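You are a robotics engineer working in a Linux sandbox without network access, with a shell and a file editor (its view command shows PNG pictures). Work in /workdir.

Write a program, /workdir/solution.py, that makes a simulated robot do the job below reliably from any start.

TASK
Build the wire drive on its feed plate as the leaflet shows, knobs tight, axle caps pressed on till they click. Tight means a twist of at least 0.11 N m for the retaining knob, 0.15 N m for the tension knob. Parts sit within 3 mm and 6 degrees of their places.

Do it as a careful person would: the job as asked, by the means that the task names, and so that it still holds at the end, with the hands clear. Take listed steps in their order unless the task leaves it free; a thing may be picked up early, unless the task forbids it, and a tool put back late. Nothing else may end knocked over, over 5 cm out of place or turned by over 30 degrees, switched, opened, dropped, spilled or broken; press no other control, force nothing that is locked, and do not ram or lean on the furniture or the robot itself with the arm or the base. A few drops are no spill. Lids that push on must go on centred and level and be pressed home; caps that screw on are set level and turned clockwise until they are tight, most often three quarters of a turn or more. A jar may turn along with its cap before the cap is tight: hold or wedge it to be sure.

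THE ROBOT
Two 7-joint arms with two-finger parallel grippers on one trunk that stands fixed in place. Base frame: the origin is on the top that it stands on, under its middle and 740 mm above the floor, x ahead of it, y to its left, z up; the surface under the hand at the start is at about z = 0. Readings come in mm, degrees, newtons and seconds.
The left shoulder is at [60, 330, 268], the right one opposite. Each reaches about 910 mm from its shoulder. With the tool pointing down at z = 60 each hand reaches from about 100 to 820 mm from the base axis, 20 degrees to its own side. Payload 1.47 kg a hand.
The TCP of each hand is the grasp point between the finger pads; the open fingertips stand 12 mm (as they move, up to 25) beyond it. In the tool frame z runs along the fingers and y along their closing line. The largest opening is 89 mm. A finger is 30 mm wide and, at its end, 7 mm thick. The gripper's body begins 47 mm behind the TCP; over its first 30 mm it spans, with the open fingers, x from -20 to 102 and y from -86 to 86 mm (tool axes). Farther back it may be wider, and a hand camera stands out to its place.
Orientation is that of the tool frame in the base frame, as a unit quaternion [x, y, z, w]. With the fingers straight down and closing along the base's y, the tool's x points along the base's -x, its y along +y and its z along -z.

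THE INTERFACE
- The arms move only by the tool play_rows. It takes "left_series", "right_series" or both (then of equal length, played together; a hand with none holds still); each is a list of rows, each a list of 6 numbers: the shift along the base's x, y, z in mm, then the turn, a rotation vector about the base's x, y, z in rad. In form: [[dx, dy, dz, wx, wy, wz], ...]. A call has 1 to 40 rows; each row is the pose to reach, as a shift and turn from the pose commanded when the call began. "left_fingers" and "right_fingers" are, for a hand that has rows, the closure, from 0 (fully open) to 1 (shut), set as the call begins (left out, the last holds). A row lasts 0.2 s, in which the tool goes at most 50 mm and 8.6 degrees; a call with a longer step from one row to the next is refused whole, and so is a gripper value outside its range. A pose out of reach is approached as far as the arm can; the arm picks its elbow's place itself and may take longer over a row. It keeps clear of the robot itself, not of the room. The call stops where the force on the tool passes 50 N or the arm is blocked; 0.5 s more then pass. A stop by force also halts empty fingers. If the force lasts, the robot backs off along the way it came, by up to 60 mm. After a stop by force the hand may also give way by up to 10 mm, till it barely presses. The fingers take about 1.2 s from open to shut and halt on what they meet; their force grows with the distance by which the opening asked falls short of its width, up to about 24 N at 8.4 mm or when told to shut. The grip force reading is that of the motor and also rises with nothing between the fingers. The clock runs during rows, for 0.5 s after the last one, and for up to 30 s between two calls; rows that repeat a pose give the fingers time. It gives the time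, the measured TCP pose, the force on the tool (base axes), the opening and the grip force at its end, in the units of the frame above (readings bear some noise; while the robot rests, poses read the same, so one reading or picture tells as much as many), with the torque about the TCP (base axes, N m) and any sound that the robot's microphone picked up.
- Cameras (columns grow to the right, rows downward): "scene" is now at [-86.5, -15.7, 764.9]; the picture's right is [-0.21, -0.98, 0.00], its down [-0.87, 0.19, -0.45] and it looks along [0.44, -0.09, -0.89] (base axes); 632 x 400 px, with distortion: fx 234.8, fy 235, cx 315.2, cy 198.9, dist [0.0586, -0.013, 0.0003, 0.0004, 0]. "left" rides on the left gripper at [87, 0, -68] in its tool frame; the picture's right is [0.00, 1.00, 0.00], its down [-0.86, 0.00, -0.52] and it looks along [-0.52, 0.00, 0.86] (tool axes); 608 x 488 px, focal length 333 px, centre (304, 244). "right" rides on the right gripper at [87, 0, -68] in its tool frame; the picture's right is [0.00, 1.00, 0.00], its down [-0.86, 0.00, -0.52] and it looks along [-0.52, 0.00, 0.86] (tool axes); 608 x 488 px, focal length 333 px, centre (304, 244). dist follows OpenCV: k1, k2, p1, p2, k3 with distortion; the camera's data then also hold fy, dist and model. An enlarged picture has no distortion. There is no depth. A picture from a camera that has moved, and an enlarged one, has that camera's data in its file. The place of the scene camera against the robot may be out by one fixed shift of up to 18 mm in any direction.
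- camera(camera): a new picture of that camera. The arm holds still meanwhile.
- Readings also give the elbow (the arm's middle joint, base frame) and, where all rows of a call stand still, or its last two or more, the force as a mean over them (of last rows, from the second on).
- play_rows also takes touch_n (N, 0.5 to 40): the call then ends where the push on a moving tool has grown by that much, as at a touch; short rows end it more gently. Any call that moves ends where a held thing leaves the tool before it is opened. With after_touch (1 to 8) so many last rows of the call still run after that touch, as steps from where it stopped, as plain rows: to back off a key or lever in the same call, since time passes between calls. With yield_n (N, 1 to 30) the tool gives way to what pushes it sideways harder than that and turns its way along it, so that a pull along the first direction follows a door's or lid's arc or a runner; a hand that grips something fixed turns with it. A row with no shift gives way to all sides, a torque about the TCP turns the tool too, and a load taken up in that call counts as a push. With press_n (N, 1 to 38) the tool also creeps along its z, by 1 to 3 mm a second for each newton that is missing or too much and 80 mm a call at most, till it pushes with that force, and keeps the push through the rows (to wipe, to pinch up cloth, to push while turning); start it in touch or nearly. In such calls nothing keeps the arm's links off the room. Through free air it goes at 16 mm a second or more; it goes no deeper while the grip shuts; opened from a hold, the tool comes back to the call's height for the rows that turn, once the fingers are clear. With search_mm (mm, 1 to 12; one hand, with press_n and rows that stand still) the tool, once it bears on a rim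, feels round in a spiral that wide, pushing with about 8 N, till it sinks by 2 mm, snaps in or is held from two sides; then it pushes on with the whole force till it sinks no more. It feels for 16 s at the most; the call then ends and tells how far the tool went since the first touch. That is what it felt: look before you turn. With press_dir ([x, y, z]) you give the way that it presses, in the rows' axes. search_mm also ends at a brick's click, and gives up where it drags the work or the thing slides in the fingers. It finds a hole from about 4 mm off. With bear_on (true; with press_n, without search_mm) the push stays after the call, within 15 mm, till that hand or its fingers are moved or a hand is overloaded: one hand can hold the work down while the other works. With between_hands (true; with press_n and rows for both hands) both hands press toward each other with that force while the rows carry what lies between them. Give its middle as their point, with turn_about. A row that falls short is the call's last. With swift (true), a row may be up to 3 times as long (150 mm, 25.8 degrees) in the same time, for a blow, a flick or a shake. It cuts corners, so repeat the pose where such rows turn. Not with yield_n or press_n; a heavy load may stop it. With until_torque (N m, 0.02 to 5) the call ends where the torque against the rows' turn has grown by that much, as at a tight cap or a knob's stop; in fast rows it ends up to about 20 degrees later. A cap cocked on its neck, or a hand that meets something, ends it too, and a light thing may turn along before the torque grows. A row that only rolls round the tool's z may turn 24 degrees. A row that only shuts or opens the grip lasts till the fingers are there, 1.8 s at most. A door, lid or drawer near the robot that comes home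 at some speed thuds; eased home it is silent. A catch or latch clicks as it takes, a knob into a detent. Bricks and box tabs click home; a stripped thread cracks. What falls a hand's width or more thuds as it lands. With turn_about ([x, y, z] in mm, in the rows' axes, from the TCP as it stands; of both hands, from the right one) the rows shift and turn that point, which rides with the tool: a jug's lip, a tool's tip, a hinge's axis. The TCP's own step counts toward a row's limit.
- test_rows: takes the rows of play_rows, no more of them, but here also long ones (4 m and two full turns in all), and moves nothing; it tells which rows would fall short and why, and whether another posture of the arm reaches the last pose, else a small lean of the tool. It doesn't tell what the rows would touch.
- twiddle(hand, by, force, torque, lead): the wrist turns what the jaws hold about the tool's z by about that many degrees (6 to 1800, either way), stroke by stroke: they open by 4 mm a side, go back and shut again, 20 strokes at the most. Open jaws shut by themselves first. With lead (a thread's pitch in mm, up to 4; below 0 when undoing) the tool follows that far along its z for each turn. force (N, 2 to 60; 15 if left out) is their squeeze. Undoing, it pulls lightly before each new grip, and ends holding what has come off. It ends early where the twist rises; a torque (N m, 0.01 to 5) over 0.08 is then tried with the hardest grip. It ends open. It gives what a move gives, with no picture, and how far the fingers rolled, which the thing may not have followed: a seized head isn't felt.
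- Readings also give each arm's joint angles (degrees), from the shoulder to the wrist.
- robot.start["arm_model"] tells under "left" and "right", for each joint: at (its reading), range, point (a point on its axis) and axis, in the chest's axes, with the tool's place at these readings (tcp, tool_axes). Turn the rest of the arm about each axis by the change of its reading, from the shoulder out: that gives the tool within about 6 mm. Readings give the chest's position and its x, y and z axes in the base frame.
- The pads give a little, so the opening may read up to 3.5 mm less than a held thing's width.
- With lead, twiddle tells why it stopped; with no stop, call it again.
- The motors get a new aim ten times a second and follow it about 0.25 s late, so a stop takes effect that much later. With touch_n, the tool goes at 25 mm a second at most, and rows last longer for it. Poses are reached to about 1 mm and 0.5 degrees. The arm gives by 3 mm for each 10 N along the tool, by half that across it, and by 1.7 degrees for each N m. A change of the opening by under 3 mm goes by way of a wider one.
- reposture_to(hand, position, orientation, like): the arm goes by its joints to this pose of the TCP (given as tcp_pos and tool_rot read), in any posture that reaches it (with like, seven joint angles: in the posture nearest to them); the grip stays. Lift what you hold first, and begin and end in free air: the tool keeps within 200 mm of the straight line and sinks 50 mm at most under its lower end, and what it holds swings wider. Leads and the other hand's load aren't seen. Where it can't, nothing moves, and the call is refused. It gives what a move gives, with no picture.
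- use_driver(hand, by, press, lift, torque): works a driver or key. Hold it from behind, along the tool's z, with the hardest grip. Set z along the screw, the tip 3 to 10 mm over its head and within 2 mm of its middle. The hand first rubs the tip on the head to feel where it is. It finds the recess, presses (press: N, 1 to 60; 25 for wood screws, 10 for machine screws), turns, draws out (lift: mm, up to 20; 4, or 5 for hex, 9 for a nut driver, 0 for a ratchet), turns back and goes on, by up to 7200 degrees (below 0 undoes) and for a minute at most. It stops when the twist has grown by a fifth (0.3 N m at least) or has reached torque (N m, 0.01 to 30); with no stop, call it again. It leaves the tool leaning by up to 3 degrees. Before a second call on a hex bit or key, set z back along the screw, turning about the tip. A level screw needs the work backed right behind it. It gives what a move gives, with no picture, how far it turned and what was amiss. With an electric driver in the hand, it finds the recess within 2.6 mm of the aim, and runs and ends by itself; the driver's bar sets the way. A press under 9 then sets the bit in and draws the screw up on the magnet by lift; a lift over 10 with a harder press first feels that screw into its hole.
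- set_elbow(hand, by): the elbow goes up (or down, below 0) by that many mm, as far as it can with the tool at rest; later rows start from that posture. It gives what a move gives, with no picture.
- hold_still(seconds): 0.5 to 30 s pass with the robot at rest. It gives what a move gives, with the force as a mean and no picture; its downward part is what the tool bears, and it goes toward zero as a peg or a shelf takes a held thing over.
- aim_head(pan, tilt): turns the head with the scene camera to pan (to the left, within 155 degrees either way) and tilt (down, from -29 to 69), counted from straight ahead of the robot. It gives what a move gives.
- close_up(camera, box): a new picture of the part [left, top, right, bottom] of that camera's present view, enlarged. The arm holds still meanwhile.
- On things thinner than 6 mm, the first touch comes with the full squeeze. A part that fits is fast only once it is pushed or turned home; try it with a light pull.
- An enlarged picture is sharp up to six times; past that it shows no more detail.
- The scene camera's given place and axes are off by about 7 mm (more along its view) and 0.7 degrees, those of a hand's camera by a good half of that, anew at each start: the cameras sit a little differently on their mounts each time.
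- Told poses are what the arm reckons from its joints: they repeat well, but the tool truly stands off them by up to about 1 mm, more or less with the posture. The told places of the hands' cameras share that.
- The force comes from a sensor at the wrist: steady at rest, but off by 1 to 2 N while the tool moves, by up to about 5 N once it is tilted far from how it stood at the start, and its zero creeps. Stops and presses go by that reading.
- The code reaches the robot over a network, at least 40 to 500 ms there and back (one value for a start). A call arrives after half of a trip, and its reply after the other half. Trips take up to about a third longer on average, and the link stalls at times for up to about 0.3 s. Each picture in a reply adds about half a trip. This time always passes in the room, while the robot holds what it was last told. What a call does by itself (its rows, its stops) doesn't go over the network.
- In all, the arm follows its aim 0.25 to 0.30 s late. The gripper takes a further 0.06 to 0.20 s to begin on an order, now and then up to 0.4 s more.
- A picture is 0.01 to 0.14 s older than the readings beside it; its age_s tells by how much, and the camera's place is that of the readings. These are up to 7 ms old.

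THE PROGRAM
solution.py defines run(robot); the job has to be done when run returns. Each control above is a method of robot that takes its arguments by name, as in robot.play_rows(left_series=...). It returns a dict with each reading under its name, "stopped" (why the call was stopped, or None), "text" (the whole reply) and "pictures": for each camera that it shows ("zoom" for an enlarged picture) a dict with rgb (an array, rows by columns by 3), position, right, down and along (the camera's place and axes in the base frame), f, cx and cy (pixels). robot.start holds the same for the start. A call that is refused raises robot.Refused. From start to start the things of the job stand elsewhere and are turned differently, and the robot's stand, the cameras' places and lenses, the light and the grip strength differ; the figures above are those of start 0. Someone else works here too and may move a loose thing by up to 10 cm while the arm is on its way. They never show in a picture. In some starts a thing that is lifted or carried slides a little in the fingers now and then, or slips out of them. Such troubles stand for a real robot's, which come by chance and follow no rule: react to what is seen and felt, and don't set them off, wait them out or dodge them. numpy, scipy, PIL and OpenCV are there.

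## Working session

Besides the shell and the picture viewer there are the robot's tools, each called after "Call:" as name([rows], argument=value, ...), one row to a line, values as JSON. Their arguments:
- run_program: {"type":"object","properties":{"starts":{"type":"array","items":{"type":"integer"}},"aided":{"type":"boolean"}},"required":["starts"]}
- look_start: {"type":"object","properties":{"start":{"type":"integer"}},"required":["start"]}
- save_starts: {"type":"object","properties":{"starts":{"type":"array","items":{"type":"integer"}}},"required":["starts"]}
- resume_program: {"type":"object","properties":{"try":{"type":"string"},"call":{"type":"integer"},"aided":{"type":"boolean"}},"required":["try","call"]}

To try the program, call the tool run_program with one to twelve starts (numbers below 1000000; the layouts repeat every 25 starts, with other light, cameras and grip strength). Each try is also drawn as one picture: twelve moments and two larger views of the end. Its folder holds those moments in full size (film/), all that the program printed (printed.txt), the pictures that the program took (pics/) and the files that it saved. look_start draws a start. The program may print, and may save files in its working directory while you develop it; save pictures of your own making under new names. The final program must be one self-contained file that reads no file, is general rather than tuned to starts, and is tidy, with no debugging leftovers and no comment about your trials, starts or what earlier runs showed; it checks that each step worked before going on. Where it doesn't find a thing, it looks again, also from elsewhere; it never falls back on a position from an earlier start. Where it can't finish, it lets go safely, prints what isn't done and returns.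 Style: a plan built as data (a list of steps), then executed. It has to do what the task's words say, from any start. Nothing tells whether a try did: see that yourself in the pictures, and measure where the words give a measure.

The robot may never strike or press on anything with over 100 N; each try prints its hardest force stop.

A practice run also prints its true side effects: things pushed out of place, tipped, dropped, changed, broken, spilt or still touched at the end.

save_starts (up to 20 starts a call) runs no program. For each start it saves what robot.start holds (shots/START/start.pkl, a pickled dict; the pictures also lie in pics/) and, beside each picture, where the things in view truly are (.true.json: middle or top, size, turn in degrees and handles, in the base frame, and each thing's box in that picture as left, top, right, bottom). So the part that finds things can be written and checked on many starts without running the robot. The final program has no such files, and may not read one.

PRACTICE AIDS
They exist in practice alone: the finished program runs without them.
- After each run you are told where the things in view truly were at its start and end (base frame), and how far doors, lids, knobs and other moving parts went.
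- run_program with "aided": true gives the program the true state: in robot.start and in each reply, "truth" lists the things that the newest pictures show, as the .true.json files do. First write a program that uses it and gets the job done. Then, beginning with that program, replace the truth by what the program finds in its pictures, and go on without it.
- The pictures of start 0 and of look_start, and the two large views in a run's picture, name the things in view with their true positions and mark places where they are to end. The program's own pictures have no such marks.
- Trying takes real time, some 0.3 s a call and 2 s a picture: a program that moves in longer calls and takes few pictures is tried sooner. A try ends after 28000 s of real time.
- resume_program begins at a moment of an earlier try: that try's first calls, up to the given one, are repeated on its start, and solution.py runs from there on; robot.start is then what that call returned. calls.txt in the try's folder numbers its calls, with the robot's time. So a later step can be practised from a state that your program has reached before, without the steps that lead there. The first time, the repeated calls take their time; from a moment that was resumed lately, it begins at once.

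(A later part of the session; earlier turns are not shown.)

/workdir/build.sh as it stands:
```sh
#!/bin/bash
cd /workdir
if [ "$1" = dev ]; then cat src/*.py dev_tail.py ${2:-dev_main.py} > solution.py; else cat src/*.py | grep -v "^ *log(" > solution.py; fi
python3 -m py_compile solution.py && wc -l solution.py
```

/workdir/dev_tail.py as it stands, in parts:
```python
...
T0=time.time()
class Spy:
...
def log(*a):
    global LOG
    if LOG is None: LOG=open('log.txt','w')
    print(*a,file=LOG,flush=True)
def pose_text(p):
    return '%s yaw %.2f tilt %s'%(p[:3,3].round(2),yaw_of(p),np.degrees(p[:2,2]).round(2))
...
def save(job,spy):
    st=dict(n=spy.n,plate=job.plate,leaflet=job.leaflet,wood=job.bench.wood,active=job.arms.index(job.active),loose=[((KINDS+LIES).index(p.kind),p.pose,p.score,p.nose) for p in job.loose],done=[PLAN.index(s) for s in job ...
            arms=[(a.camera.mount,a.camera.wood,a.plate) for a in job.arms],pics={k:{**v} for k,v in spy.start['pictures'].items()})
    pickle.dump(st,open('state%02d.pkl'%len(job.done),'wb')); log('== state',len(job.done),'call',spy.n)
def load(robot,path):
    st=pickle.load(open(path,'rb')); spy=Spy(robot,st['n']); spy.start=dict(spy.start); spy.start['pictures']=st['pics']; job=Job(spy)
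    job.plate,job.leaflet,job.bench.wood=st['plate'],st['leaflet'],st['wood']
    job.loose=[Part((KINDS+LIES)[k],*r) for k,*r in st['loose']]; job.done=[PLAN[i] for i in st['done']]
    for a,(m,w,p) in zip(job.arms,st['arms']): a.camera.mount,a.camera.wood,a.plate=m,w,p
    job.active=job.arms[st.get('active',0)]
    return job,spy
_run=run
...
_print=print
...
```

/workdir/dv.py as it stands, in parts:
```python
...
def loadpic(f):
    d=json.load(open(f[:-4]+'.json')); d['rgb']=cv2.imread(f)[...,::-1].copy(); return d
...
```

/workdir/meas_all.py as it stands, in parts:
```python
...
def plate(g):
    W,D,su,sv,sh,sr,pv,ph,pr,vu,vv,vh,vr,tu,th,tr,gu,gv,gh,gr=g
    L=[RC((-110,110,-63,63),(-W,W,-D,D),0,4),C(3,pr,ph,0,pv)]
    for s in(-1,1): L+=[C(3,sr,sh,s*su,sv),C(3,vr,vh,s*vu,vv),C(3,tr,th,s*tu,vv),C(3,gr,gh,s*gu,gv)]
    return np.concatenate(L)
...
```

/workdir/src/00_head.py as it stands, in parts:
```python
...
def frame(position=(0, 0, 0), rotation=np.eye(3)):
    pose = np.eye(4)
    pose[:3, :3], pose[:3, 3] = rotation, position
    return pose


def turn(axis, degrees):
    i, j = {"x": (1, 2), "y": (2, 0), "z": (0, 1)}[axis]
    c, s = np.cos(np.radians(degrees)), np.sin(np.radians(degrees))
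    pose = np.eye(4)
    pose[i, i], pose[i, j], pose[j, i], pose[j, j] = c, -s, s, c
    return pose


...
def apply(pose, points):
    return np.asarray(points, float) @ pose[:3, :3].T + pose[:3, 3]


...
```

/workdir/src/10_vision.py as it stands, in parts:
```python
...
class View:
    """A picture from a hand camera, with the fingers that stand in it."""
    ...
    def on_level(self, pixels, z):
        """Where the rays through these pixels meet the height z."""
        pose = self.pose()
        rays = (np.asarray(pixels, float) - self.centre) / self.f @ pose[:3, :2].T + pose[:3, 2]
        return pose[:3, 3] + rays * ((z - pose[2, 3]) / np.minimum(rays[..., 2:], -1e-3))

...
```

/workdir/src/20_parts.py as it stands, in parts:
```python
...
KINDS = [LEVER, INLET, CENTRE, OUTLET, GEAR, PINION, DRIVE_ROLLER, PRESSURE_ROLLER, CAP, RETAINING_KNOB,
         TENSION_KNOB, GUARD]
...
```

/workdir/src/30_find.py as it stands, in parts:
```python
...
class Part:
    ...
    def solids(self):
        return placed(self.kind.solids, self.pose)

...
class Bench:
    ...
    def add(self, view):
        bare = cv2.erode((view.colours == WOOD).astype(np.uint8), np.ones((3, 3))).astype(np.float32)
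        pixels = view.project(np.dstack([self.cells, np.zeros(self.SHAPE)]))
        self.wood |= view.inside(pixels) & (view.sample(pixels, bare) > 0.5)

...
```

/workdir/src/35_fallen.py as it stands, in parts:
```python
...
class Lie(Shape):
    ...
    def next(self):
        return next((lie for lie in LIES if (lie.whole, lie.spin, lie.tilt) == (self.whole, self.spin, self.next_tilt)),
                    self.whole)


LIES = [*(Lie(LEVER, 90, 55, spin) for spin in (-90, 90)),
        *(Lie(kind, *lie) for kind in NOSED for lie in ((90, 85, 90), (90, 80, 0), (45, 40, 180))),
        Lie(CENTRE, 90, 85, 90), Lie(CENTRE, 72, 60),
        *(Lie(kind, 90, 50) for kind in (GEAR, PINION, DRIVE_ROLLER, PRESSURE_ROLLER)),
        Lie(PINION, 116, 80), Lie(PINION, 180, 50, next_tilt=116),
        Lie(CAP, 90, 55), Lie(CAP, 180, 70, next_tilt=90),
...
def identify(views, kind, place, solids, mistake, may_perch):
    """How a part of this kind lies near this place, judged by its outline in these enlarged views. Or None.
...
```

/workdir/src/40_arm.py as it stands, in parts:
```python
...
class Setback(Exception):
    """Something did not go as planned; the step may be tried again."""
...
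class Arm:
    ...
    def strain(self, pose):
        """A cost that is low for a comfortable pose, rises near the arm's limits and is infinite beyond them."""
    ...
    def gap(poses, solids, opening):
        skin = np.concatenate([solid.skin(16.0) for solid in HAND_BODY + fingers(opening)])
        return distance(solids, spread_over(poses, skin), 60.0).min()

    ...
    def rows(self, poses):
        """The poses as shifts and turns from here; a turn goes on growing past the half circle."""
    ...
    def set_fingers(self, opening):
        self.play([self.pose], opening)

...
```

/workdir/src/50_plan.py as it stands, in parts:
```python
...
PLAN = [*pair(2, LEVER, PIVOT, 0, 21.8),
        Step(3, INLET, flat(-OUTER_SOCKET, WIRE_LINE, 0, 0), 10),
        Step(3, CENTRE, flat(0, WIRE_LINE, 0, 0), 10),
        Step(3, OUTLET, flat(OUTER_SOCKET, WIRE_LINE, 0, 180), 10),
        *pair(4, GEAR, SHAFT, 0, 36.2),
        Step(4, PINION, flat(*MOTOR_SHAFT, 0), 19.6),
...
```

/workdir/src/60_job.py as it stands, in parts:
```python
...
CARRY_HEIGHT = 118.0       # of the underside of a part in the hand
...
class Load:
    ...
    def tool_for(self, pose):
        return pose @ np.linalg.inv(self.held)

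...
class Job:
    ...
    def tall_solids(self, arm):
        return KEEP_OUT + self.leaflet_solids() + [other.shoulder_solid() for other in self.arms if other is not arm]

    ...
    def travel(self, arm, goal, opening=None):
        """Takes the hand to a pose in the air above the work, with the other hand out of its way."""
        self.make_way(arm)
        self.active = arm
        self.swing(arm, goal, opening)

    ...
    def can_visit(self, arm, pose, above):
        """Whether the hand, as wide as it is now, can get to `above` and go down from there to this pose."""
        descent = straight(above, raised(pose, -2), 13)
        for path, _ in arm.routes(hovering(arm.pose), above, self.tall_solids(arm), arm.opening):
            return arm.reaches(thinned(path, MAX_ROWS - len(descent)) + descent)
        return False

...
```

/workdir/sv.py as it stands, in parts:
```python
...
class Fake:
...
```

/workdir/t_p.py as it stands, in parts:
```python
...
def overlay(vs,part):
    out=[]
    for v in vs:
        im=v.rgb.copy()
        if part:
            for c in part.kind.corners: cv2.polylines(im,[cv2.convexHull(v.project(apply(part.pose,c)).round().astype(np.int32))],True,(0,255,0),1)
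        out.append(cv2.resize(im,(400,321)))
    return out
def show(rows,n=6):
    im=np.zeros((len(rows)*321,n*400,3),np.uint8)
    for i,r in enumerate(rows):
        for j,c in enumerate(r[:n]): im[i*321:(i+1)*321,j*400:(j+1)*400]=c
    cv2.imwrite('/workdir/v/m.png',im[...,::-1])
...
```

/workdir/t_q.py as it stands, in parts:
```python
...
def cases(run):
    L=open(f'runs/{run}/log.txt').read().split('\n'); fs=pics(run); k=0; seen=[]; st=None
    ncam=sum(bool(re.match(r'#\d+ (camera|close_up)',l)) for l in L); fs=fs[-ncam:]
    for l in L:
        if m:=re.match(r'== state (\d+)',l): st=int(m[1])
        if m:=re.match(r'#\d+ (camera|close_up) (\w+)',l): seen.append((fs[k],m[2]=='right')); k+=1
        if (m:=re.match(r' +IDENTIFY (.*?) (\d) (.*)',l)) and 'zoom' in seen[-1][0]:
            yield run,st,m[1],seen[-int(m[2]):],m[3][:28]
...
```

```bash
cd /workdir && cat > t_s.py <<'EOF'
from t_q import *
cs=list(cases('044_start2'))[:3]; rows=[]
for c in cs:
    run,st,kind,fs,old=c; kind=next(q for q in KINDS if q.name==kind); dv.log=lambda *a:None
    st=pickle.load(open(f'runs/{run}/state{st:02d}.pkl','rb')); job=Job(Fake(st))
    job.plate,job.leaflet=st['plate'],st['leaflet']; job.done=[PLAN[i] for i in st['done']]
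    for a,(m,w,p) in zip(job.arms,st['arms']): a.camera.mount,a.camera.wood,a.plate=m,w,p
    vs=[View(loadpic(f),job.arms[s].camera) for f,s in fs]
    place=np.mean([v.on_level(np.array([304.,244]),10) for v in vs],0)
    job.loose=[p for p in (Part((KINDS+LIES)[k],*r) for k,*r in st['loose']) if p.kind.whole is not kind or np.linalg.norm(p.middle-place)>90]
    p=identify(vs,kind,place,job.solids(),None,True); rows.append(overlay(vs,p))
show(rows,3)
EOF
python3 t_s.py; grep -n "TORTURE\|STAND\|PRINT\|IDENT" runs/044_start2/log.txt | cut -c1-200 | head -20
```

```text
434:TORTURE step 4: motor pinion (0, 67.22637705044218) [240.   300.    78.71] yaw -121.05 tilt [27.25 45.26]
436:PRINT step 4: motor pinion: torture
454:   IDENTIFY motor pinion 1 [(116, 0.0, 29, 903, np.float64(0.85)), (90, 0.0, 161, 896, np.float64(0.89)), (180, 0.0, 0, 856, np.float64(0.79)), (90, 0.0, -69, 837, np.float64(0.9))]
463:   IDENTIFY motor pinion 3 [(180, 0.0, 0, 2033, np.float64(0.65)), (90, 0.0, 58, 1918, np.float64(0.68)), (90, 0.0, -63, 1854, np.float64(0.66)), (116, 0.0, -56, 1732, np.float64(0.61))]
464:STAND motor pinion 180 0.0 [259.41 335.49   0.  ] yaw -0.00 tilt [0. 0.] [] [259.41 335.49  12.5 ]
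474:PRINT step 4: motor pinion: the motor pinion is not where it was
486:   IDENTIFY motor pinion 1 [(90, 0.0, 171, 809, np.float64(0.82)), (116, 0.0, -58, 807, np.float64(0.78)), (180, 0.0, 0, 748, np.float64(0.69)), (0, 0, 0, 745, np.float64(0.73))]
495:   IDENTIFY motor pinion 3 [(180, 0.0, 0, 2034, np.float64(0.65)), (90, 0.0, 58, 1932, np.float64(0.69)), (116, 0.0, -56, 1740, np.float64(0.61)), (90, 0.0, -175, 1728, np.float64(0.65))]
496:STAND motor pinion 180 0.0 [259.47 335.68   0.  ] yaw -0.00 tilt [0. 0.] [] [259.47 335.68  12.5 ]
521:PRINT step 4: motor pinion: the motor pinion is not where it was
536:   IDENTIFY motor pinion 1 [(90, 0.0, 50, 805, np.float64(0.9)), (90, 0.0, 176, 773, np.float64(0.79)), (116, 0.0, -54, 754, np.float64(0.73)), (0, 0, 0, 704, np.float64(0.69))]
545:   IDENTIFY motor pinion 3 [(90, 0.0, 50, 2471, np.float64(0.89)), (180, 0.0, 0, 2171, np.float64(0.69)), (90, 0.0, -69, 2112, np.float64(0.76)), (116, 0.0, -65, 2035, np.float64(0.72))]
546:STAND motor pinion 90 0.0 [261.57 333.98   0.  ] yaw 49.50 tilt [0. 0.] [] [261.57 333.98  16.5 ]
575:   IDENTIFY motor pinion 3 [(90, 0.0, -119, 2342, np.float64(0.84)), (90, 0.0, 121, 2119, np.float64(0.76)), (116, 0.0, -136, 2039, np.float64(0.75)), (180, 0.0, 0, 1978, np.float64(0.63))]
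576:STAND motor pinion 90 0.0 [ 379.52 -238.27    0.  ] yaw -119.25 tilt [0. 0.] [] [ 379.52 -238.27   16.5 ]
602:   IDENTIFY motor pinion 3 [(0, 0, 0, 2656, np.float64(0.88)), (116, 0.0, -69, 1775, np.float64(0.71)), (116, 0.0, 164, 1761, np.float64(0.7)), (90, 0.0, -68, 1717, np.float64(0.61))]
660:TORTURE step 5: drive roller on the wire-in side (0, 58.10396940219725) [ 380.   -140.     92.26] yaw -111.19 tilt [17.59 45.35]
662:PRINT step 5: drive roller on the wire-in side: torture
676:   IDENTIFY drive roller 3 [(0, 0, 0, 4257, np.float64(0.94)), (90, 0.0, 94, 1540, np.float64(0.4)), (90, 0.0, -86, 1540, np.float64(0.4))]
773:TORTURE step 6: pressure roller on the wire-in side (0, 63.413432713971204) [ 420.   -160.     88.45] yaw 64.77 tilt [-21.84 -46.35]
```

View /workdir/v/m.png

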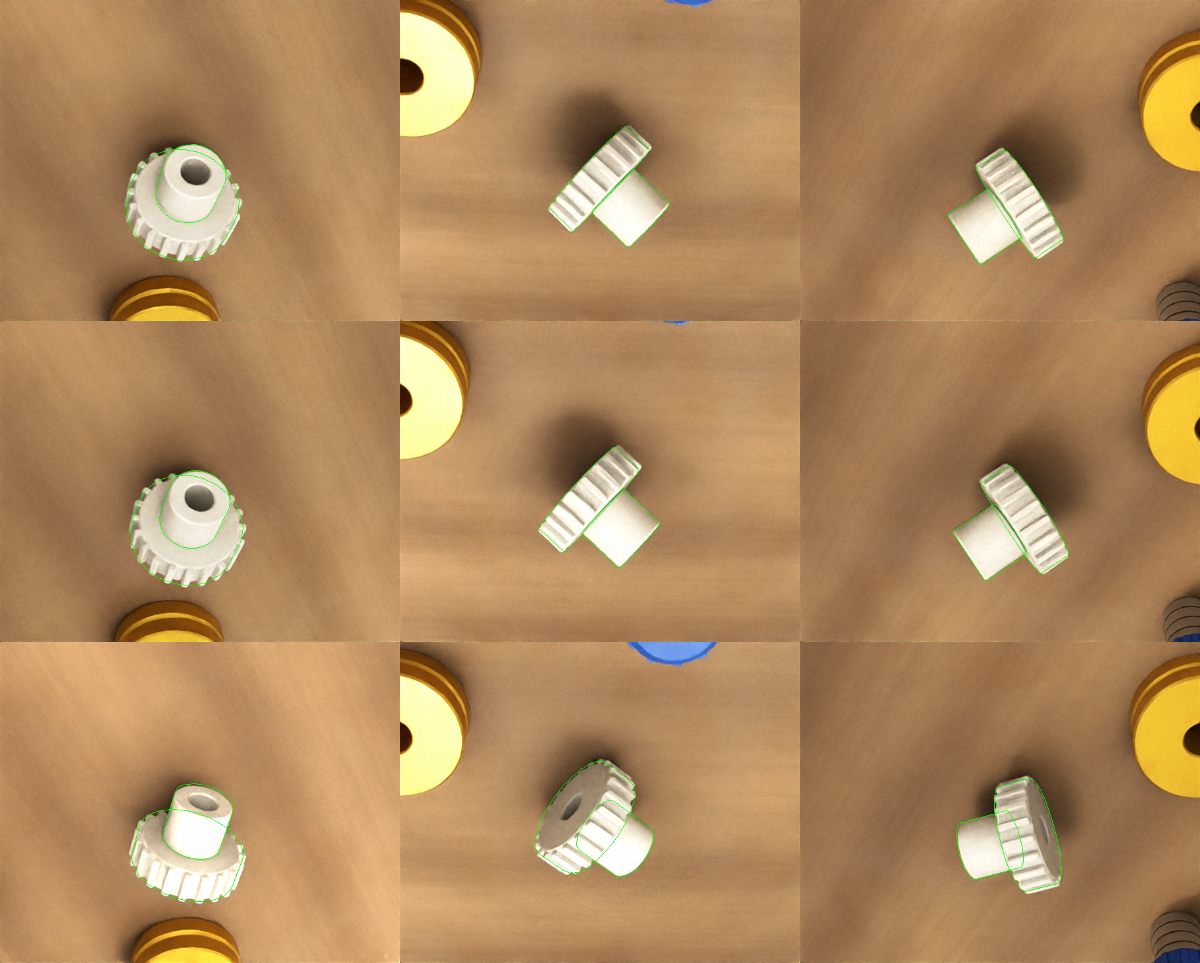

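```bash
cd /workdir && cat t_slip.py | head -40; python3 t_slip.py 2>&1 | cut -c1-220 | tail -60
```

```text
import glob,re,numpy as np
for f in sorted(glob.glob('runs/0[34]*/log.txt')):
    L=open(f).read().split('\n'); plate=None; step=''; grip=None
    for i,l in enumerate(L):
        m=re.search(r"plate \[([^\]]*)\] yaw (\S+)",l)
        if m: plate=np.array(m[1].split(),float),float(m[2])
        if l.startswith('====='): step=l[6:30]
        m=re.match(r"#(\d+) t(\d+) .*?-> \[([^\]]*)\]",l)
        if m and "_fingers': 1.0" in l: grip=(int(m[2]),np.array(m[3].split(','),float),int(m[1]))
        if m and 'held thing left' in l:
            p=np.array(m[3].split(','),float); s=''
            if plate is not None:
                a=np.radians(plate[1]); d=p[:2]-plate[0][:2]; s='uv %4.0f %4.0f'%(d@[np.cos(a),np.sin(a)],d@[-np.sin(a),np.cos(a)])
            print(f[5:17].ljust(12),step.ljust(24),re.search(r'row (\d+)',l)[0].ljust(6),'of',l.split()[4] if l.split()[3] in('left','right') else l.split()[5],'dt',int(m[2])-grip[0],'calls',int(m[1])-grip[2],'dist %4.0f'%np.linalg.norm((p-grip[1])[:2]),'z %3.0f'%p[2],s)
037_start14/ step 3: centre guide     row 8  of 8 dt 6 calls 3 dist  236 z 160 uv   -0   18
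037_start16/ step 8: retaining knob o row 28 of 32 dt 9 calls 4 dist  333 z 148 uv   78    3
037_start3/l step 4: carrier gear on  row 9  of 9 dt 5 calls 4 dist  256 z 145 uv  -33   -0
037_start5/l step 7: axle cap on the  row 3  of 8 dt 1 calls 2 dist   14 z  62 uv -357 -109
037_start7/l step 3: centre guide     row 7  of 7 dt 2 calls 2 dist    1 z 160 uv  110  170
037_start9/l step 2: pressure lever o row 1  of 5 dt 77 calls 32 dist  498 z 157 uv -101  164
039_start12/ step 6: pressure roller  row 8  of 8 dt 3 calls 2 dist    1 z 146 uv  349  322
039_start13/ step 3: outlet guide on  row 8  of 8 dt 3 calls 2 dist    0 z 167 uv  131  -93
039_start14/ step 3: inlet guide on t row 12 of 16 dt 6 calls 4 dist  411 z 159 uv    7  124
039_start14/ step 9: tension knob on  row 13 of 17 dt 6 calls 3 dist  369 z 170 uv   30  112
039_start17/ step 5: drive roller on  row 8  of 8 dt 3 calls 2 dist    1 z 146 uv  165 -111
039_start17/ step 8: retaining knob o row 15 of 22 dt 6 calls 3 dist  239 z 149 uv -102   43
039_start7/l step 3: inlet guide on t row 10 of 23 dt 5 calls 3 dist  135 z 167 uv  135  115
039_start7/l step 7: axle cap on the  row 14 of 14 dt 6 calls 3 dist  237 z 146 uv   35   41
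039_start7/l step 8: retaining knob o row 7  of 8 dt 2 calls 2 dist    1 z 138 uv  178 -177
039_start8/l step 2: pressure lever o row 8  of 8 dt 2 calls 2 dist    1 z 145 uv  205 -147
039_start8/l step 9: tension knob on  row 11 of 13 dt 5 calls 3 dist  285 z 172 uv   13   60
040_start13/                          row 8  of 8 dt 3 calls 2 dist    1 z 167 
042_start7/l step 2: pressure lever o row 1  of 5 dt 7 calls 5 dist  328 z 144 uv  158  138
042_start7/l step 3: centre guide     row 29 of 29 dt 10 calls 5 dist  350 z 150 uv  130  150
044_start11/ step 8: retaining knob o row 7  of 17 dt 6 calls 3 dist   30 z 148 uv  228   85
044_start11/ step 8: retaining knob o row 5  of 5 dt 15 calls 4 dist   21 z  77 uv  275   50
045_start13/ step 4: carrier gear on  row 8  of 8 dt 2 calls 2 dist    1 z 144 uv  260  150
045_start13/ step 4: carrier gear on  row 9  of 13 dt 4 calls 3 dist  211 z 144 uv   61   82
045_start13/ step 6: pressure roller  row 7  of 8 dt 2 calls 2 dist    0 z 141 uv  341  315
045_start13/ step 7: axle cap on the  row 14 of 14 dt 6 calls 3 dist  320 z 148 uv  -32   41
045_start14/ step 3: outlet guide on  row 9  of 10 dt 6 calls 3 dist  212 z 160 uv   95   41
045_start14/ step 4: carrier gear on  row 8  of 8 dt 3 calls 2 dist    1 z 144 uv -379  186
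045_start3/l step 2: pressure lever o row 2  of 29 dt 3 calls 3 dist    3 z 145 uv  409  238
045_start8/l step 2: pressure lever o row 14 of 30 dt 6 calls 3 dist  118 z 146 uv -144   25
045_start8/l step 2: pressure lever o row 8  of 8 dt 2 calls 2 dist    0 z 145 uv  131 -103
```

```bash
cd /workdir && sed -i 's/for p in job.loose\],done=/for p in job.loose if not p.kind.perched],done=/' dev_tail.py && cat > dev_tort2.py <<'EOF'

RNG=np.random.default_rng(0); TORT=set(); MODE=['plate']
_insert=Job.insert
def insert(self,step,seat):
    load,arm=self.load,self.load.arm
    if step not in TORT and RNG.random()<0.5:
        for _ in range(20):
            if MODE[0]=='plate' or not self.loose:
                target=apply(self.plate,(RNG.uniform(-105,105),RNG.uniform(-58,58),0)); what='plate'
            else:
                other=self.loose[RNG.integers(len(self.loose))]; what=other.kind.name
                target=other.middle+apply(turn('z',RNG.uniform(0,360)),(RNG.uniform(8,25),0,0))
            pose=arm.plate@seat; pose=frame(np.array([*target[:2],CARRY_HEIGHT])-apply(pose,step.kind.middle*(1,1,0)))@pose
            tool=load.tool_for(pose)
            if arm.strain(tool)<2.5 and arm.gap([tool],self.tall_solids(arm),60)>25 and self.can_visit(arm,tool,tool):
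                TORT.add(step); self.travel(arm,tool); arm.set_fingers(load.grip.width+16)
                log('TORTURE',step.name,'on',what,target.round(),'uv',apply(np.linalg.inv(self.plate),target).round())
                raise Setback('torture')
    TORT.add(step)
    return _insert(self,step,seat)
Job.insert=insert
_stand=Job.stand_up
def stand_up(self,part):
    lie=part.kind; log('STAND',lie.name,'perched' if lie.perched else '',round(lie.tilt),round(lie.spin),pose_text(part.pose))
    return _stand(self,part)
Job.stand_up=stand_up
def run(robot):
    global RNG
    seed=int(abs(robot.start['left_tcp_pos'][0])*10); RNG=np.random.default_rng(seed)
    n=int(os.getcwd().split('start')[-1]) if 'start' in os.getcwd() else seed
    MODE[0]='plate' if n%2 else 'parts'
    _run(Spy(robot)); _print('real %.0f s'%(time.time()-T0))
EOF
./build.sh dev dev_tort2.py && cp -r src src_bak8
```

```text
2292 solution.py
```

Call:
run_program(starts=[3,4,5,6])

```text
start 3: the program ran to its end; ended at 1210 s after 482 calls; force stops 0; side effects: none; picture: runs/047_start3/film.png
truly, at the start (base frame, mm): carrier gear middle [357.0, 381.0, 5.0], turned 100.0 degrees; grooved drive roller middle [390.0, 247.0, 8.0], turned -163.0 degrees; smooth pressure roller middle [534.0, 540.0, 8.0], turned -134.0 degrees; pressure lever middle [549.0, -201.0, 17.0], turned 64.0 degrees; carrier gear middle [136.0, 26.0, 5.0], turned 114.0 degrees; grooved drive roller middle [175.0, 221.0, 8.0], turned -112.0 degrees; smooth pressure roller middle [357.0, -26.0, 8.0], turned -86.0 degrees; motor pinion middle [392.0, 472.0, 13.0], turned -130.0 degrees; inlet guide middle [325.0, 30.0, 18.0], turned 168.0 degrees; centre guide middle [490.0, 203.0, 18.0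], turned -127.0 degrees; outlet guide middle [421.0, 28.0, 18.0], turned -101.0 degrees; gear guard middle [516.0, 310.0, 15.0], turned -125.0 degrees; tension knob middle [230.0, 319.0, 20.0], turned -8.0 degrees; axle cap middle [394.0, 318.0, 7.0], turned -90.0 degrees; retaining knob middle [408.0, -128.0, 8.0], turned -3.0 degrees; tension knob middle [545.0, 130.0, 20.0], turned 18.0 degrees
truly, at the end (base frame, mm): pressure lever middle [341.0, 129.0, 67.0], turned -90.0 degrees; carrier gear middle [357.0, 381.0, 5.0], turned 100.0 degrees; grooved drive roller middle [390.0, 247.0, 8.0], turned -163.0 degrees; smooth pressure roller middle [534.0, 540.0, 8.0], turned -134.0 degrees; pressure lever middle [340.0, 251.0, 67.0], turned 90.0 degrees; carrier gear middle [136.0, 26.0, 5.0], turned 114.0 degrees; grooved drive roller middle [175.0, 221.0, 8.0], turned -112.0 degrees; smooth pressure roller middle [357.0, -26.0, 8.0], turned -86.0 degrees; motor pinion middle [392.0, 472.0, 13.0], turned -130.0 degrees; inlet guide middle [320.0, 257.0, 68.0], turned -90.0 degrees; centre guide middle [271.0, 235.0, 68.0], turned 90.0 degrees; outlet guide middle [421.0, 28.0, 18.0], turned -101.0 degrees; gear guard middle [516.0, 310.0, 15.0], turned -125.0 degrees; retaining knob middle [175.0, 345.0, 8.0], turned 162.0 degrees; tension knob middle [230.0, 319.0, 20.0], turned -8.0 degrees; axle cap middle [394.0, 318.0, 7.0], turned -90.0 degrees
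step 2: pressure lever on the wire-in side: the left hand was stopped: stopped in row 10 (left hand): the held thing left the tool; the commanded pose is now the measured one
step 3: centre guide: torture
step 3: centre guide: the centre guide is not where it was
step 3: centre guide: the centre guide is not where it was
step 3: centre guide: the fingers met something beside the centre guide
step 3: centre guide: the right hand fell short
step 3: centre guide: the right hand fell short
step 3: centre guide: the right hand fell short
step 3: centre guide: the right hand fell short
step 3: centre guide: the right hand fell short
step 3: centre guide: the right hand fell short
step 3: centre guide: the right hand fell short
step 3: centre guide: the right hand fell short
step 3: centre guide: there is no way to hold the centre guide
step 3: centre guide: there is no way to hold the centre guide
Stopping: step 3: centre guide failed 14 times
Not done: step 3: centre guide; step 3: outlet guide on the torch side; step 4: carrier gear on the wire-in side; step 4: carrier gear on the torch side; step 4: motor pinion; step 5: drive roller on the wire-in side; step 5: drive roller on the torch side; step 6: pressure roller on the wire-in side; step 6: pressure roller on the torch side; step 7: axle cap on the wire-in side; step 7: axle cap on the torch side; step 8: retaining knob on the wire-in side; step 8: retaining knob on the torch side; step 9: tension knob on the wire-in side; step 9: tension knob on the torch side; step 10: gear guard
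real 1465 s

start 4: the program ran to its end; ended at 2547 s after 1148 calls; force stops 0; side effects: none; picture: runs/047_start4/film.png
truly, at the start (base frame, mm): pressure lever middle [454.0, -112.0, 17.0], turned 121.0 degrees; carrier gear middle [453.0, -218.0, 5.0], turned 12.0 degrees; grooved drive roller middle [154.0, -40.0, 8.0], turned -41.0 degrees; smooth pressure roller middle [100.0, 89.0, 8.0], turned -21.0 degrees; pressure lever middle [367.0, -451.0, 17.0], turned -92.0 degrees; carrier gear middle [90.0, -214.0, 5.0], turned 127.0 degrees; grooved drive roller middle [443.0, -346.0, 8.0], turned -3.0 degrees; smooth pressure roller middle [164.0, -390.0, 8.0], turned -29.0 degrees; motor pinion middle [462.0, 162.0, 13.0], turned -168.0 degrees; inlet guide middle [375.0, -297.0, 18.0], turned 42.0 degrees; centre guide middle [276.0, -309.0, 18.0], turned 58.0 degrees; gear guard middle [206.0, 93.0, 15.0], turned 41.0 degrees; retaining knob middle [98.0, 248.0, 8.0], turned 103.0 degrees; tension knob middle [354.0, 166.0, 20.0], turned 78.0 degrees; axle cap middle [259.0, 196.0, 7.0], turned -121.0 degrees; retaining knob middle [309.0, -361.0, 8.0], turned -50.0 degrees
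truly, at the end (base frame, mm): pressure lever middle [291.0, -221.0, 67.0], turned -90.0 degrees; carrier gear middle [453.0, -218.0, 5.0], turned 12.0 degrees; grooved drive roller middle [154.0, -40.0, 8.0], turned -41.0 degrees; smooth pressure roller middle [100.0, 89.0, 8.0], turned -21.0 degrees; pressure lever middle [291.0, -99.0, 67.0], turned 90.0 degrees; carrier gear middle [90.0, -214.0, 5.0], turned 127.0 degrees; grooved drive roller middle [443.0, -346.0, 8.0], turned -3.0 degrees; smooth pressure roller middle [164.0, -390.0, 8.0], turned -29.0 degrees; inlet guide middle [270.0, -93.0, 68.0], turned -90.0 degrees; centre guide middle [270.0, -160.0, 68.0], turned -90.0 degrees; outlet guide middle [268.0, -265.0, 6.0], turned -96.0 degrees; gear guard middle [201.0, 89.0, 15.0], turned 43.0 degrees; retaining knob middle [98.0, 248.0, 8.0], turned 103.0 degrees; tension knob middle [354.0, 166.0, 20.0], turned 75.0 degrees; axle cap middle [259.0, 196.0, 7.0], turned -121.0 degrees; retaining knob middle [309.0, -361.0, 8.0], turned -50.0 degrees
step 2: pressure lever on the torch side: torture
step 3: inlet guide on the wire-in side: torture
step 3: inlet guide on the wire-in side: there is no good hold on the inlet guide
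step 3: inlet guide on the wire-in side: there is no good hold on the inlet guide
step 3: inlet guide on the wire-in side: there is no good hold on the inlet guide
step 3: centre guide: torture
step 3: outlet guide on the torch side: torture
step 3: outlet guide on the torch side: there is no way to hold the outlet guide
step 3: outlet guide on the torch side: there is no way to hold the outlet guide
step 3: outlet guide on the torch side: there is no way to hold the outlet guide
step 3: outlet guide on the torch side: there is no way to hold the outlet guide
step 3: outlet guide on the torch side: there is no way to hold the outlet guide
step 3: outlet guide on the torch side: there is no way to hold the outlet guide
step 3: outlet guide on the torch side: there is no way to hold the outlet guide
step 3: outlet guide on the torch side: there is no way to hold the outlet guide
step 3: outlet guide on the torch side: there is no way to hold the outlet guide
step 3: outlet guide on the torch side: there is no way to hold the outlet guide
step 3: outlet guide on the torch side: there is no way to hold the outlet guide
step 3: outlet guide on the torch side: there is no way to hold the outlet guide
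step 3: outlet guide on the torch side: there is no way to hold the outlet guide
Stopping: step 3: outlet guide on the torch side failed 14 times
Not done: step 3: outlet guide on the torch side; step 4: carrier gear on the wire-in side; step 4: carrier gear on the torch side; step 4: motor pinion; step 5: drive roller on the wire-in side; step 5: drive roller on the torch side; step 6: pressure roller on the wire-in side; step 6: pressure roller on the torch side; step 7: axle cap on the wire-in side; step 7: axle cap on the torch side; step 8: retaining knob on the wire-in side; step 8: retaining knob on the torch side; step 9: tension knob on the wire-in side; step 9: tension knob on the torch side; step 10: gear guard
real 3167 s

start 5: the program ran to its end; ended at 3525 s after 1399 calls; force stops 0; side effects: none; picture: runs/047_start5/film.png
truly, at the start (base frame, mm): pressure lever middle [394.0, 98.0, 17.0], turned 91.0 degrees; carrier gear middle [465.0, 176.0, 5.0], turned -16.0 degrees; grooved drive roller middle [194.0, -46.0, 8.0], turned -41.0 degrees; smooth pressure roller middle [327.0, 287.0, 8.0], turned 63.0 degrees; pressure lever middle [452.0, -279.0, 17.0], turned 37.0 degrees; carrier gear middle [559.0, -372.0, 5.0], turned 45.0 degrees; grooved drive roller middle [183.0, -288.0, 8.0], turned 151.0 degrees; smooth pressure roller middle [501.0, -150.0, 8.0], turned -41.0 degrees; motor pinion middle [91.0, 73.0, 13.0], turned -150.0 degrees; inlet guide middle [342.0, -375.0, 18.0], turned 178.0 degrees; centre guide middle [119.0, -211.0, 18.0], turned 17.0 degrees; outlet guide middle [384.0, -62.0, 18.0], turned 4.0 degrees; gear guard middle [572.0, 365.0, 15.0], turned 78.0 degrees; retaining knob middle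 [461.0, 405.0, 8.0], turned 131.0 degrees; tension knob middle [258.0, 194.0, 20.0], turned -62.0 degrees; axle cap middle [167.0, 346.0, 7.0], turned -85.0 degrees
truly, at the end (base frame, mm): pressure lever middle [341.0, -70.0, 67.0], turned -90.0 degrees; carrier gear middle [301.0, 58.0, 69.0], turned -53.0 degrees; grooved drive roller middle [194.0, -46.0, 8.0], turned -41.0 degrees; smooth pressure roller middle [327.0, 287.0, 8.0], turned 63.0 degrees; pressure lever middle [341.0, 50.0, 67.0], turned 93.0 degrees; carrier gear middle [299.0, 22.0, 55.0], turned 57.0 degrees; grooved drive roller middle [183.0, -288.0, 8.0], turned 151.0 degrees; smooth pressure roller middle [501.0, -150.0, 8.0], turned -41.0 degrees; motor pinion middle [91.0, 73.0, 13.0], turned -150.0 degrees; inlet guide middle [324.0, 57.0, 69.0], turned -90.0 degrees; centre guide middle [320.0, -10.0, 68.0], turned -89.0 degrees; outlet guide middle [320.0, -77.0, 68.0], turned -90.0 degrees; gear guard middle [572.0, 365.0, 15.0], turned 78.0 degrees; retaining knob middle [461.0, 405.0, 8.0], turned 131.0 degrees; tension knob middle [258.0, 194.0, 20.0], turned -62.0 degrees; axle cap middle [167.0, 346.0, 7.0], turned -85.0 degrees
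step 2: pressure lever on the torch side: torture
step 4: carrier gear on the wire-in side: torture
step 4: carrier gear on the wire-in side: the carrier gear does not go home
step 4: carrier gear on the wire-in side: the carrier gear does not go home
step 4: carrier gear on the wire-in side: the carrier gear does not go home
step 4: carrier gear on the wire-in side: the carrier gear does not go home
step 4: carrier gear on the wire-in side: the carrier gear does not go home
step 4: carrier gear on the wire-in side: the carrier gear does not go home
step 4: carrier gear on the wire-in side: the carrier gear does not go home
step 4: carrier gear on the wire-in side: the carrier gear does not go home
Stopping: no carrier gear was found
Not done: step 4: carrier gear on the torch side; step 4: motor pinion; step 5: drive roller on the wire-in side; step 5: drive roller on the torch side; step 6: pressure roller on the wire-in side; step 6: pressure roller on the torch side; step 7: axle cap on the wire-in side; step 7: axle cap on the torch side; step 8: retaining knob on the wire-in side; step 8: retaining knob on the torch side; step 9: tension knob on the wire-in side; step 9: tension knob on the torch side; step 10: gear guard
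real 4463 s

start 6: the program ran to its end; ended at 2317 s after 1157 calls; force stops 0; side effects: none; picture: runs/047_start6/film.png
truly, at the start (base frame, mm): pressure lever middle [151.0, 127.0, 17.0], turned 89.0 degrees; carrier gear middle [166.0, 286.0, 5.0], turned -179.0 degrees; grooved drive roller middle [523.0, 459.0, 8.0], turned -158.0 degrees; smooth pressure roller middle [149.0, 13.0, 8.0], turned -138.0 degrees; pressure lever middle [337.0, 47.0, 17.0], turned -77.0 degrees; carrier gear middle [245.0, -74.0, 5.0], turned 32.0 degrees; grooved drive roller middle [414.0, -50.0, 8.0], turned -11.0 degrees; smooth pressure roller middle [522.0, -160.0, 8.0], turned 161.0 degrees; motor pinion middle [407.0, 237.0, 13.0], turned 139.0 degrees; inlet guide middle [492.0, 199.0, 18.0], turned 132.0 degrees; centre guide middle [184.0, -79.0, 18.0], turned -109.0 degrees; outlet guide middle [473.0, 66.0, 18.0], turned -137.0 degrees; gear guard middle [445.0, 360.0, 15.0], turned 120.0 degrees; retaining knob middle [71.0, -226.0, 8.0], turned 92.0 degrees; tension knob middle [344.0, -178.0, 20.0], turned -94.0 degrees; axle cap middle [456.0, 4.0, 7.0], turned 144.0 degrees
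truly, at the end (base frame, mm): pressure lever middle [290.0, 79.0, 67.0], turned -91.0 degrees; carrier gear middle [249.0, 108.0, 55.0], turned 174.0 degrees; grooved drive roller middle [249.0, 108.0, 68.0], turned 112.0 degrees; smooth pressure roller middle [290.0, 172.0, 68.0], turned -33.0 degrees; pressure lever middle [290.0, 201.0, 67.0], turned 91.0 degrees; carrier gear middle [250.0, 172.0, 55.0], turned 9.0 degrees; grooved drive roller middle [249.0, 172.0, 68.0], turned 36.0 degrees; smooth pressure roller middle [290.0, 108.0, 68.0], turned -52.0 degrees; motor pinion middle [231.0, 140.0, 63.0], turned -22.0 degrees; inlet guide middle [270.0, 207.0, 68.0], turned -91.0 degrees; centre guide middle [270.0, 140.0, 68.0], turned -91.0 degrees; outlet guide middle [270.0, 73.0, 68.0], turned -90.0 degrees; gear guard middle [214.0, 139.0, 65.0], turned -90.0 degrees; retaining knob middle [249.0, 172.0, 85.0], turned -147.0 degrees; tension knob middle [291.0, 51.0, 80.0], turned 49.0 degrees; retaining knob middle [249.0, 108.0, 85.0], turned 11.0 degrees
step 3: outlet guide on the torch side: torture
step 4: carrier gear on the torch side: torture
step 4: motor pinion: torture
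step 5: drive roller on the wire-in side: torture
step 7: axle cap on the wire-in side: torture
step 7: axle cap on the torch side: the fingers met something beside the gear guard
step 7: axle cap on the torch side: the axle cap is not where it was
step 8: retaining knob on the torch side: torture
step 9: tension knob on the torch side: torture
step 9: tension knob on the torch side: the fingers met something beside the tension knob
The wire drive is built.
real 3064 s
```

```bash
cd /workdir && for s in 3 5; do echo == $s; grep -n "TORTURE\|STAND\|PRINT\|IDENT\|SUSP\|FREE\|SHARP\|CHECK\|choice" runs/047_start$s/log.txt | cut -c1-190 | head -75; done
```

```text
== 3
85:   choice left cost 3.0 grip 0.3 [152.16 573.    27.29] yaw -119.18 tilt [-0. -0.] [340.52 229.34  77.29] yaw 90.25 tilt [-0.  0.]
104:PRINT step 2: pressure lever on the wire-in side: the left hand was stopped: stopped in row 10 (left hand): the held thing left the tool; the commanded pose is now the measured one
122:   IDENTIFY pressure lever 3 [(0, 0, 27, 3993, 0.74), (0, 0, 27, 3993, 0.74), (0, 0, 27, 3993, 0.74), (0, 0, -152, 3368, 0.62), (90, 90, -64, 1988, 0.42)]
123:   FREE gain 1.015 share 0.76 [-0.3  0.  -0.5] 2.0 [234.4 518.   -1.2]
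124:   SHARP 0.075 share 0.74
128:   choice right cost 4.3 grip 0.3 [ 539.72 -219.24   27.29] yaw -115.97 tilt [-0.  0.] [340.52 229.34  77.29] yaw -89.75 tilt [ 0. -0.]
172:   choice left cost 4.2 grip 0.3 [256.2  528.42  27.29] yaw -150.93 tilt [-0. -0.] [340.85 151.15  77.29] yaw -89.75 tilt [ 0. -0.]
211:   choice left cost 3.6 grip 0.0 [332.59  28.61  42.22] yaw 170.00 tilt [-0.  0.] [319.86 265.16  92.22] yaw -89.75 tilt [ 0. -0.]
246:   choice left cost 1.2 grip 0.0 [488.18 203.5   42.22] yaw -130.00 tilt [-0. -0.] [320.19 190.16  92.22] yaw 90.25 tilt [-0.  0.]
264:TORTURE step 3: centre guide on plate [271. 235.  50.] uv [-45. -30.   0.]
265:PRINT step 3: centre guide: torture
278:   SUSPECTS centre guide []
291:   SUSPECTS centre guide [(0.54, [600.0, 116.0, 10.0]), (0.4, [184.0, 251.0, 10.0])]
304:   IDENTIFY centre guide 3 [(72, 0.0, 87, 326, 0.34), (72, 0.0, 87, 326, 0.34), (72, 0.0, 87, 282, 0.3), (72, 0.0, -84, 273, 0.31), (90, 90, 93, 210, 0.19)]
305:   FREE gain 1.121 share 0.41 [ 0.  -1.   0.3] 88.0 [606.   85.6   0.3]
306:   SHARP 0.148 share 0.41
319:   SUSPECTS centre guide []
344:   IDENTIFY centre guide 3 [(90, 90, 2, -52, -0.07), (90, 90, -179, -52, -0.07), (90, 90, 1, -52, -0.07), (90, 90, -179, -52, -0.07), (72, 0.0, -166, -85, -0.12)]
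345:   FREE gain 0.000 share 0.00 [ 2.   0.5 -0. ] 0.0 [392.8 471.8 -12. ]
346:   SHARP 0.015 share 0.00
350:   choice left cost 3.9 grip 1.3 [404.95 448.26  49.29] yaw 115.00 tilt [-0.  0.] [325.19 190.18  99.29] yaw -179.75 tilt [-0. -0.]
362:PRINT step 3: centre guide: the centre guide is not where it was
374:   SUSPECTS centre guide []
386:   SUSPECTS centre guide []
396:   SUSPECTS centre guide []
419:   IDENTIFY centre guide 3 [(90, 90, 18, 0, 0.0), (90, 90, 60, 0, 0.0), (90, 90, 90, 0, 0.0), (90, 90, -162, 0, 0.0), (72, 0.0, -26, 0, -0.0)]
420:   FREE gain 0.524 share 0.00 [-2.   1.5  2.3] 79.0 [356.5 -25.5  -5.4]
421:   SHARP 0.024 share 0.00
425:   choice right cost 3.9 grip 0.3 [356.5   17.97  42.22] yaw -144.01 tilt [-0.  0.] [320.16 195.16  92.22] yaw -89.75 tilt [ 0. -0.]
431:PRINT step 3: centre guide: the centre guide is not where it was
454:   IDENTIFY centre guide 3 [(72, 0.0, -79, 393, 0.39), (72, 0.0, -79, 393, 0.39), (72, 0.0, -79, 393, 0.39), (72, 0.0, 88, 348, 0.35), (90, 90, 97, 304, 0.27)]
455:   FREE gain 1.118 share 0.44 [0. 2. 0.] 85.0 [611.3  -7.1   0. ]
456:   SHARP 0.153 share 0.44
461:   choice right cost 4.2 grip 0.3 [596.39  -4.27  42.22] yaw -11.98 tilt [-0.  0.] [320.16 195.16  92.22] yaw -89.75 tilt [ 0. -0.]
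474:PRINT step 3: centre guide: the fingers met something beside the centre guide
533:   IDENTIFY centre guide 3 [(72, 0.0, -86, 424, 0.46), (72, 0.0, -86, 424, 0.46), (72, 0.0, -86, 424, 0.46), (72, 0.0, 92, 398, 0.42), (90, 90, 94, 358, 0.31)]
534:   FREE gain 1.138 share 0.50 [-0.2  1.5 -0.5] 90.0 [612.4  -5.8  -0.2]
535:   SHARP 0.135 share 0.50
536:STAND centre guide perched 90 0 [612.41  -5.83   0.  ] yaw 92.92 tilt [-0.  0.]
539:PRINT step 3: centre guide: the right hand fell short
542:STAND centre guide perched 90 0 [612.41  -5.83   0.  ] yaw 92.92 tilt [-0.  0.]
545:PRINT step 3: centre guide: the right hand fell short
548:STAND centre guide perched 90 0 [612.41  -5.83   0.  ] yaw 92.92 tilt [-0.  0.]
551:PRINT step 3: centre guide: the right hand fell short
554:STAND centre guide perched 90 0 [612.41  -5.83   0.  ] yaw 92.92 tilt [-0.  0.]
557:PRINT step 3: centre guide: the right hand fell short
597:   SUSPECTS centre guide [(0.88, [-33.0, 329.0, 10.0])]
611:   SUSPECTS centre guide [(0.53, [604.0, 58.0, 10.0]), (0.43, [184.0, 255.0, 10.0])]
624:   IDENTIFY centre guide 3 [(72, 0.0, 86, 304, 0.32), (72, 0.0, 85, 304, 0.32), (72, 0.0, 86, 304, 0.32), (72, 0.0, -84, 250, 0.29), (0, 0, 93, 214, 0.26)]
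625:   FREE gain 1.118 share 0.37 [ 0.2 -1.2  0. ] 93.0 [609.9  28.5   0.1]
626:   SHARP 0.163 share 0.37
642:   IDENTIFY centre guide 3 [(0, 0, -165, 0, 0.0), (0, 0, 15, 0, 0.0), (0, 0, 15, 0, 0.0), (90, 90, 12, 0, 0.0), (90, 90, 18, 0, 0.0)]
643:   FREE gain 0.137 share 0.00 [-11.   0. -11.] 91.0 [172.5 225.4   0.7]
644:   SHARP 0.125 share 0.00
655:   SUSPECTS centre guide [(0.76, [17.0, 64.0, 10.0])]
669:   IDENTIFY centre guide 3 [(90, 90, 148, 98, 0.12), (90, 90, -32, 98, 0.12), (90, 90, -32, 98, 0.12), (72, 0.0, -50, 91, 0.12), (72, 0.0, 157, 59, 0.08)]
670:   FREE gain 1.723 share 0.20 [ 2. -7. -9.] 77.0 [ 35.5  19.7 -14.8]
671:   SHARP 0.018 share 0.20
679:   SUSPECTS centre guide []
693:   SUSPECTS centre guide []
703:   SUSPECTS centre guide []
711:   SUSPECTS centre guide []
733:   IDENTIFY centre guide 3 [(72, 0.0, -86, 420, 0.45), (72, 0.0, -86, 420, 0.45), (72, 0.0, -86, 420, 0.45), (72, 0.0, 90, 370, 0.41), (90, 90, 93, 348, 0.31)]
734:   FREE gain 1.106 share 0.48 [ 0. -0.  0.] 87.0 [612.6  -6.2   0.1]
735:   SHARP 0.133 share 0.48
738:PRINT step 3: centre guide: the right hand fell short
743:PRINT step 3: centre guide: the right hand fell short
748:PRINT step 3: centre guide: the right hand fell short
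753:PRINT step 3: centre guide: the right hand fell short
794:   SUSPECTS centre guide [(0.86, [-33.0, 329.0, 10.0])]
808:   SUSPECTS centre guide [(0.45, [604.0, 57.0, 10.0]), (0.4, [184.0, 255.0, 10.0])]
821:   IDENTIFY centre guide 3 [(72, 0.0, 86, 294, 0.31), (72, 0.0, 85, 294, 0.31), (72, 0.0, 86, 294, 0.31), (72, 0.0, -83, 243, 0.28), (0, 0, 92, 208, 0.25)]
822:   FREE gain 1.124 share 0.36 [-0.  -1.5 -0.3] 94.0 [610.   27.9  -0.2]
823:   SHARP 0.183 share 0.36
833:   SUSPECTS centre guide [(0.83, [51.0, 27.0, 10.0])]
== 5
88:   choice right cost 3.0 grip 0.0 [ 439.2  -288.33   27.29] yaw -143.26 tilt [-0. -0.] [341.98  34.74  77.29] yaw -90.04 tilt [-0. -0.]
125:   choice right cost 1.7 grip 1.0 [394.41 126.72  27.29] yaw -88.88 tilt [-0.  0.]
148:   choice right cost 3.0 grip 0.0 [ 430.92 -263.81   27.29] yaw -60.23 tilt [ 0. -0.] [341.92 -53.46  77.29] yaw -90.04 tilt [-0. -0.]
168:TORTURE step 2: pressure lever on the torch side on plate [358. -12.  50.] uv [ 3. 56.  0.]
169:PRINT step 2: pressure lever on the torch side: torture
182:   SUSPECTS pressure lever [(0.74, [404.0, 74.0, 10.0])]
189:   IDENTIFY pressure lever 3 [(0, 0, -112, 3730, 0.77), (0, 0, -112, 3730, 0.77), (0, 0, 69, 3056, 0.67), (0, 0, 69, 3056, 0.67), (90, 90, 161, 2090, 0.49)]
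190:   FREE gain 1.004 share 0.78 [-0.  -0.  -0.5] 0.0 [410.5 106.2  -0.5]
191:   SHARP 0.079 share 0.77
195:   choice right cost 2.5 grip 1.0 [410.43 103.43  27.29] yaw -111.75 tilt [-0. -0.]
223:   IDENTIFY pressure lever 3 [(0, 0, 180, 4128, 0.76), (0, 0, 180, 4128, 0.76), (0, 0, -180, 4128, 0.76), (0, 0, 0, 3198, 0.6), (90, 90, -96, 1903, 0.4)]
224:   SHARP 0.070 share 0.76
226:   choice right cost 3.3 grip 0.0 [ 421.64 -280.87   27.29] yaw -179.97 tilt [-0. -0.] [341.92 -53.46  77.29] yaw 89.96 tilt [0. 0.]
273:   choice right cost 3.4 grip 0.0 [ 350.15 -373.66   42.22] yaw 177.13 tilt [ 0. -0.] [321.5   65.65  92.22] yaw -90.04 tilt [-0. -0.]
311:   choice left cost 13.2 grip 1.0 [ 129.12 -207.72   42.22] yaw -165.00 tilt [-0. -0.] [321.45 -18.35  92.22] yaw 89.96 tilt [0. 0.]
353:   choice left cost 3.9 grip 0.0 [392.58 -60.91  42.22] yaw -175.38 tilt [0. 0.] [321.4  -84.35  92.22] yaw 89.96 tilt [0. 0.]
389:   choice left cost 7.4 grip 0.0 [465.82 176.33  26.28] yaw 160.00 tilt [-0.  0.] [300.57  22.66  76.28] yaw 89.96 tilt [0. 0.]
407:TORTURE step 4: carrier gear on the wire-in side on plate [311.  43.  50.] uv [-53.   9.   0.]
408:PRINT step 4: carrier gear on the wire-in side: torture
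418:   SUSPECTS carrier gear []
424:   SUSPECTS carrier gear []
431:   SUSPECTS carrier gear []
439:   SUSPECTS carrier gear []
450:   SUSPECTS carrier gear []
451:   SUSPECTS carrier gear []
460:   SUSPECTS carrier gear []
461:   SUSPECTS carrier gear []
469:   SUSPECTS carrier gear []
470:   SUSPECTS carrier gear []
484:   SUSPECTS carrier gear []
485:   SUSPECTS carrier gear []
490:   choice right cost 8.7 grip 0.0 [ 560.05 -371.62   26.28] yaw 178.00 tilt [ 0. -0.] [300.57  22.66  76.28] yaw -90.04 tilt [-0. -0.]
584:PRINT step 4: carrier gear on the wire-in side: the carrier gear does not go home
598:   IDENTIFY carrier gear 3 [(0, 0, 0, 3215, 0.9), (90, 0.0, -177, 1003, 0.37), (90, 0.0, 3, 1003, 0.37), (90, 0.0, 3, 1003, 0.37), (90, 0.0, 3, 1003, 0.37)]
599:   SHARP 0.166 share 0.90
608:   SUSPECTS carrier gear []
616:   SUSPECTS carrier gear []
624:   SUSPECTS carrier gear []
637:   SUSPECTS carrier gear []
646:   SUSPECTS carrier gear []
651:   SUSPECTS carrier gear []
655:   SUSPECTS carrier gear []
666:   SUSPECTS carrier gear []
676:   SUSPECTS carrier gear []
677:   SUSPECTS carrier gear []
684:   SUSPECTS carrier gear []
685:   SUSPECTS carrier gear []
695:   SUSPECTS carrier gear []
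696:   SUSPECTS carrier gear []
714:   SUSPECTS carrier gear []
715:   SUSPECTS carrier gear []
719:   choice right cost 11.4 grip 0.0 [ 380.91 -319.86   26.28] yaw 179.97 tilt [-0.  0.] [300.57  22.66  76.28] yaw -90.04 tilt [-0. -0.]
802:PRINT step 4: carrier gear on the wire-in side: the carrier gear does not go home
816:   IDENTIFY carrier gear 3 [(0, 0, 0, 3303, 0.93), (90, 0.0, -179, 1099, 0.4), (90, 0.0, 1, 1099, 0.4), (90, 0.0, 1, 1099, 0.4), (90, 0.0, 0, 1097, 0.4)]
817:   SHARP 0.162 share 0.93
826:   SUSPECTS carrier gear []
835:   SUSPECTS carrier gear []
843:   SUSPECTS carrier gear []
859:   SUSPECTS carrier gear []
869:   SUSPECTS carrier gear []
876:   SUSPECTS carrier gear []
885:   SUSPECTS carrier gear []
897:   SUSPECTS carrier gear []
910:   SUSPECTS carrier gear []
911:   SUSPECTS carrier gear []
918:   SUSPECTS carrier gear []
919:   SUSPECTS carrier gear []
929:   SUSPECTS carrier gear []
930:   SUSPECTS carrier gear []
945:   SUSPECTS carrier gear []
946:   SUSPECTS carrier gear []
950:   choice right cost 15.4 grip 0.0 [ 380.1  -320.44   26.28] yaw 179.75 tilt [-0.  0.] [300.57  22.66  76.28] yaw -90.04 tilt [-0. -0.]
1044:PRINT step 4: carrier gear on the wire-in side: the carrier gear does not go home
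1058:   IDENTIFY carrier gear 3 [(0, 0, 0, 3280, 0.92), (90, 0.0, 1, 1077, 0.39), (90, 0.0, -179, 1077, 0.39), (90, 0.0, -179, 1077, 0.39), (90, 0.0, 0, 1077, 0.39)]
1059:   SHARP 0.160 share 0.92
```

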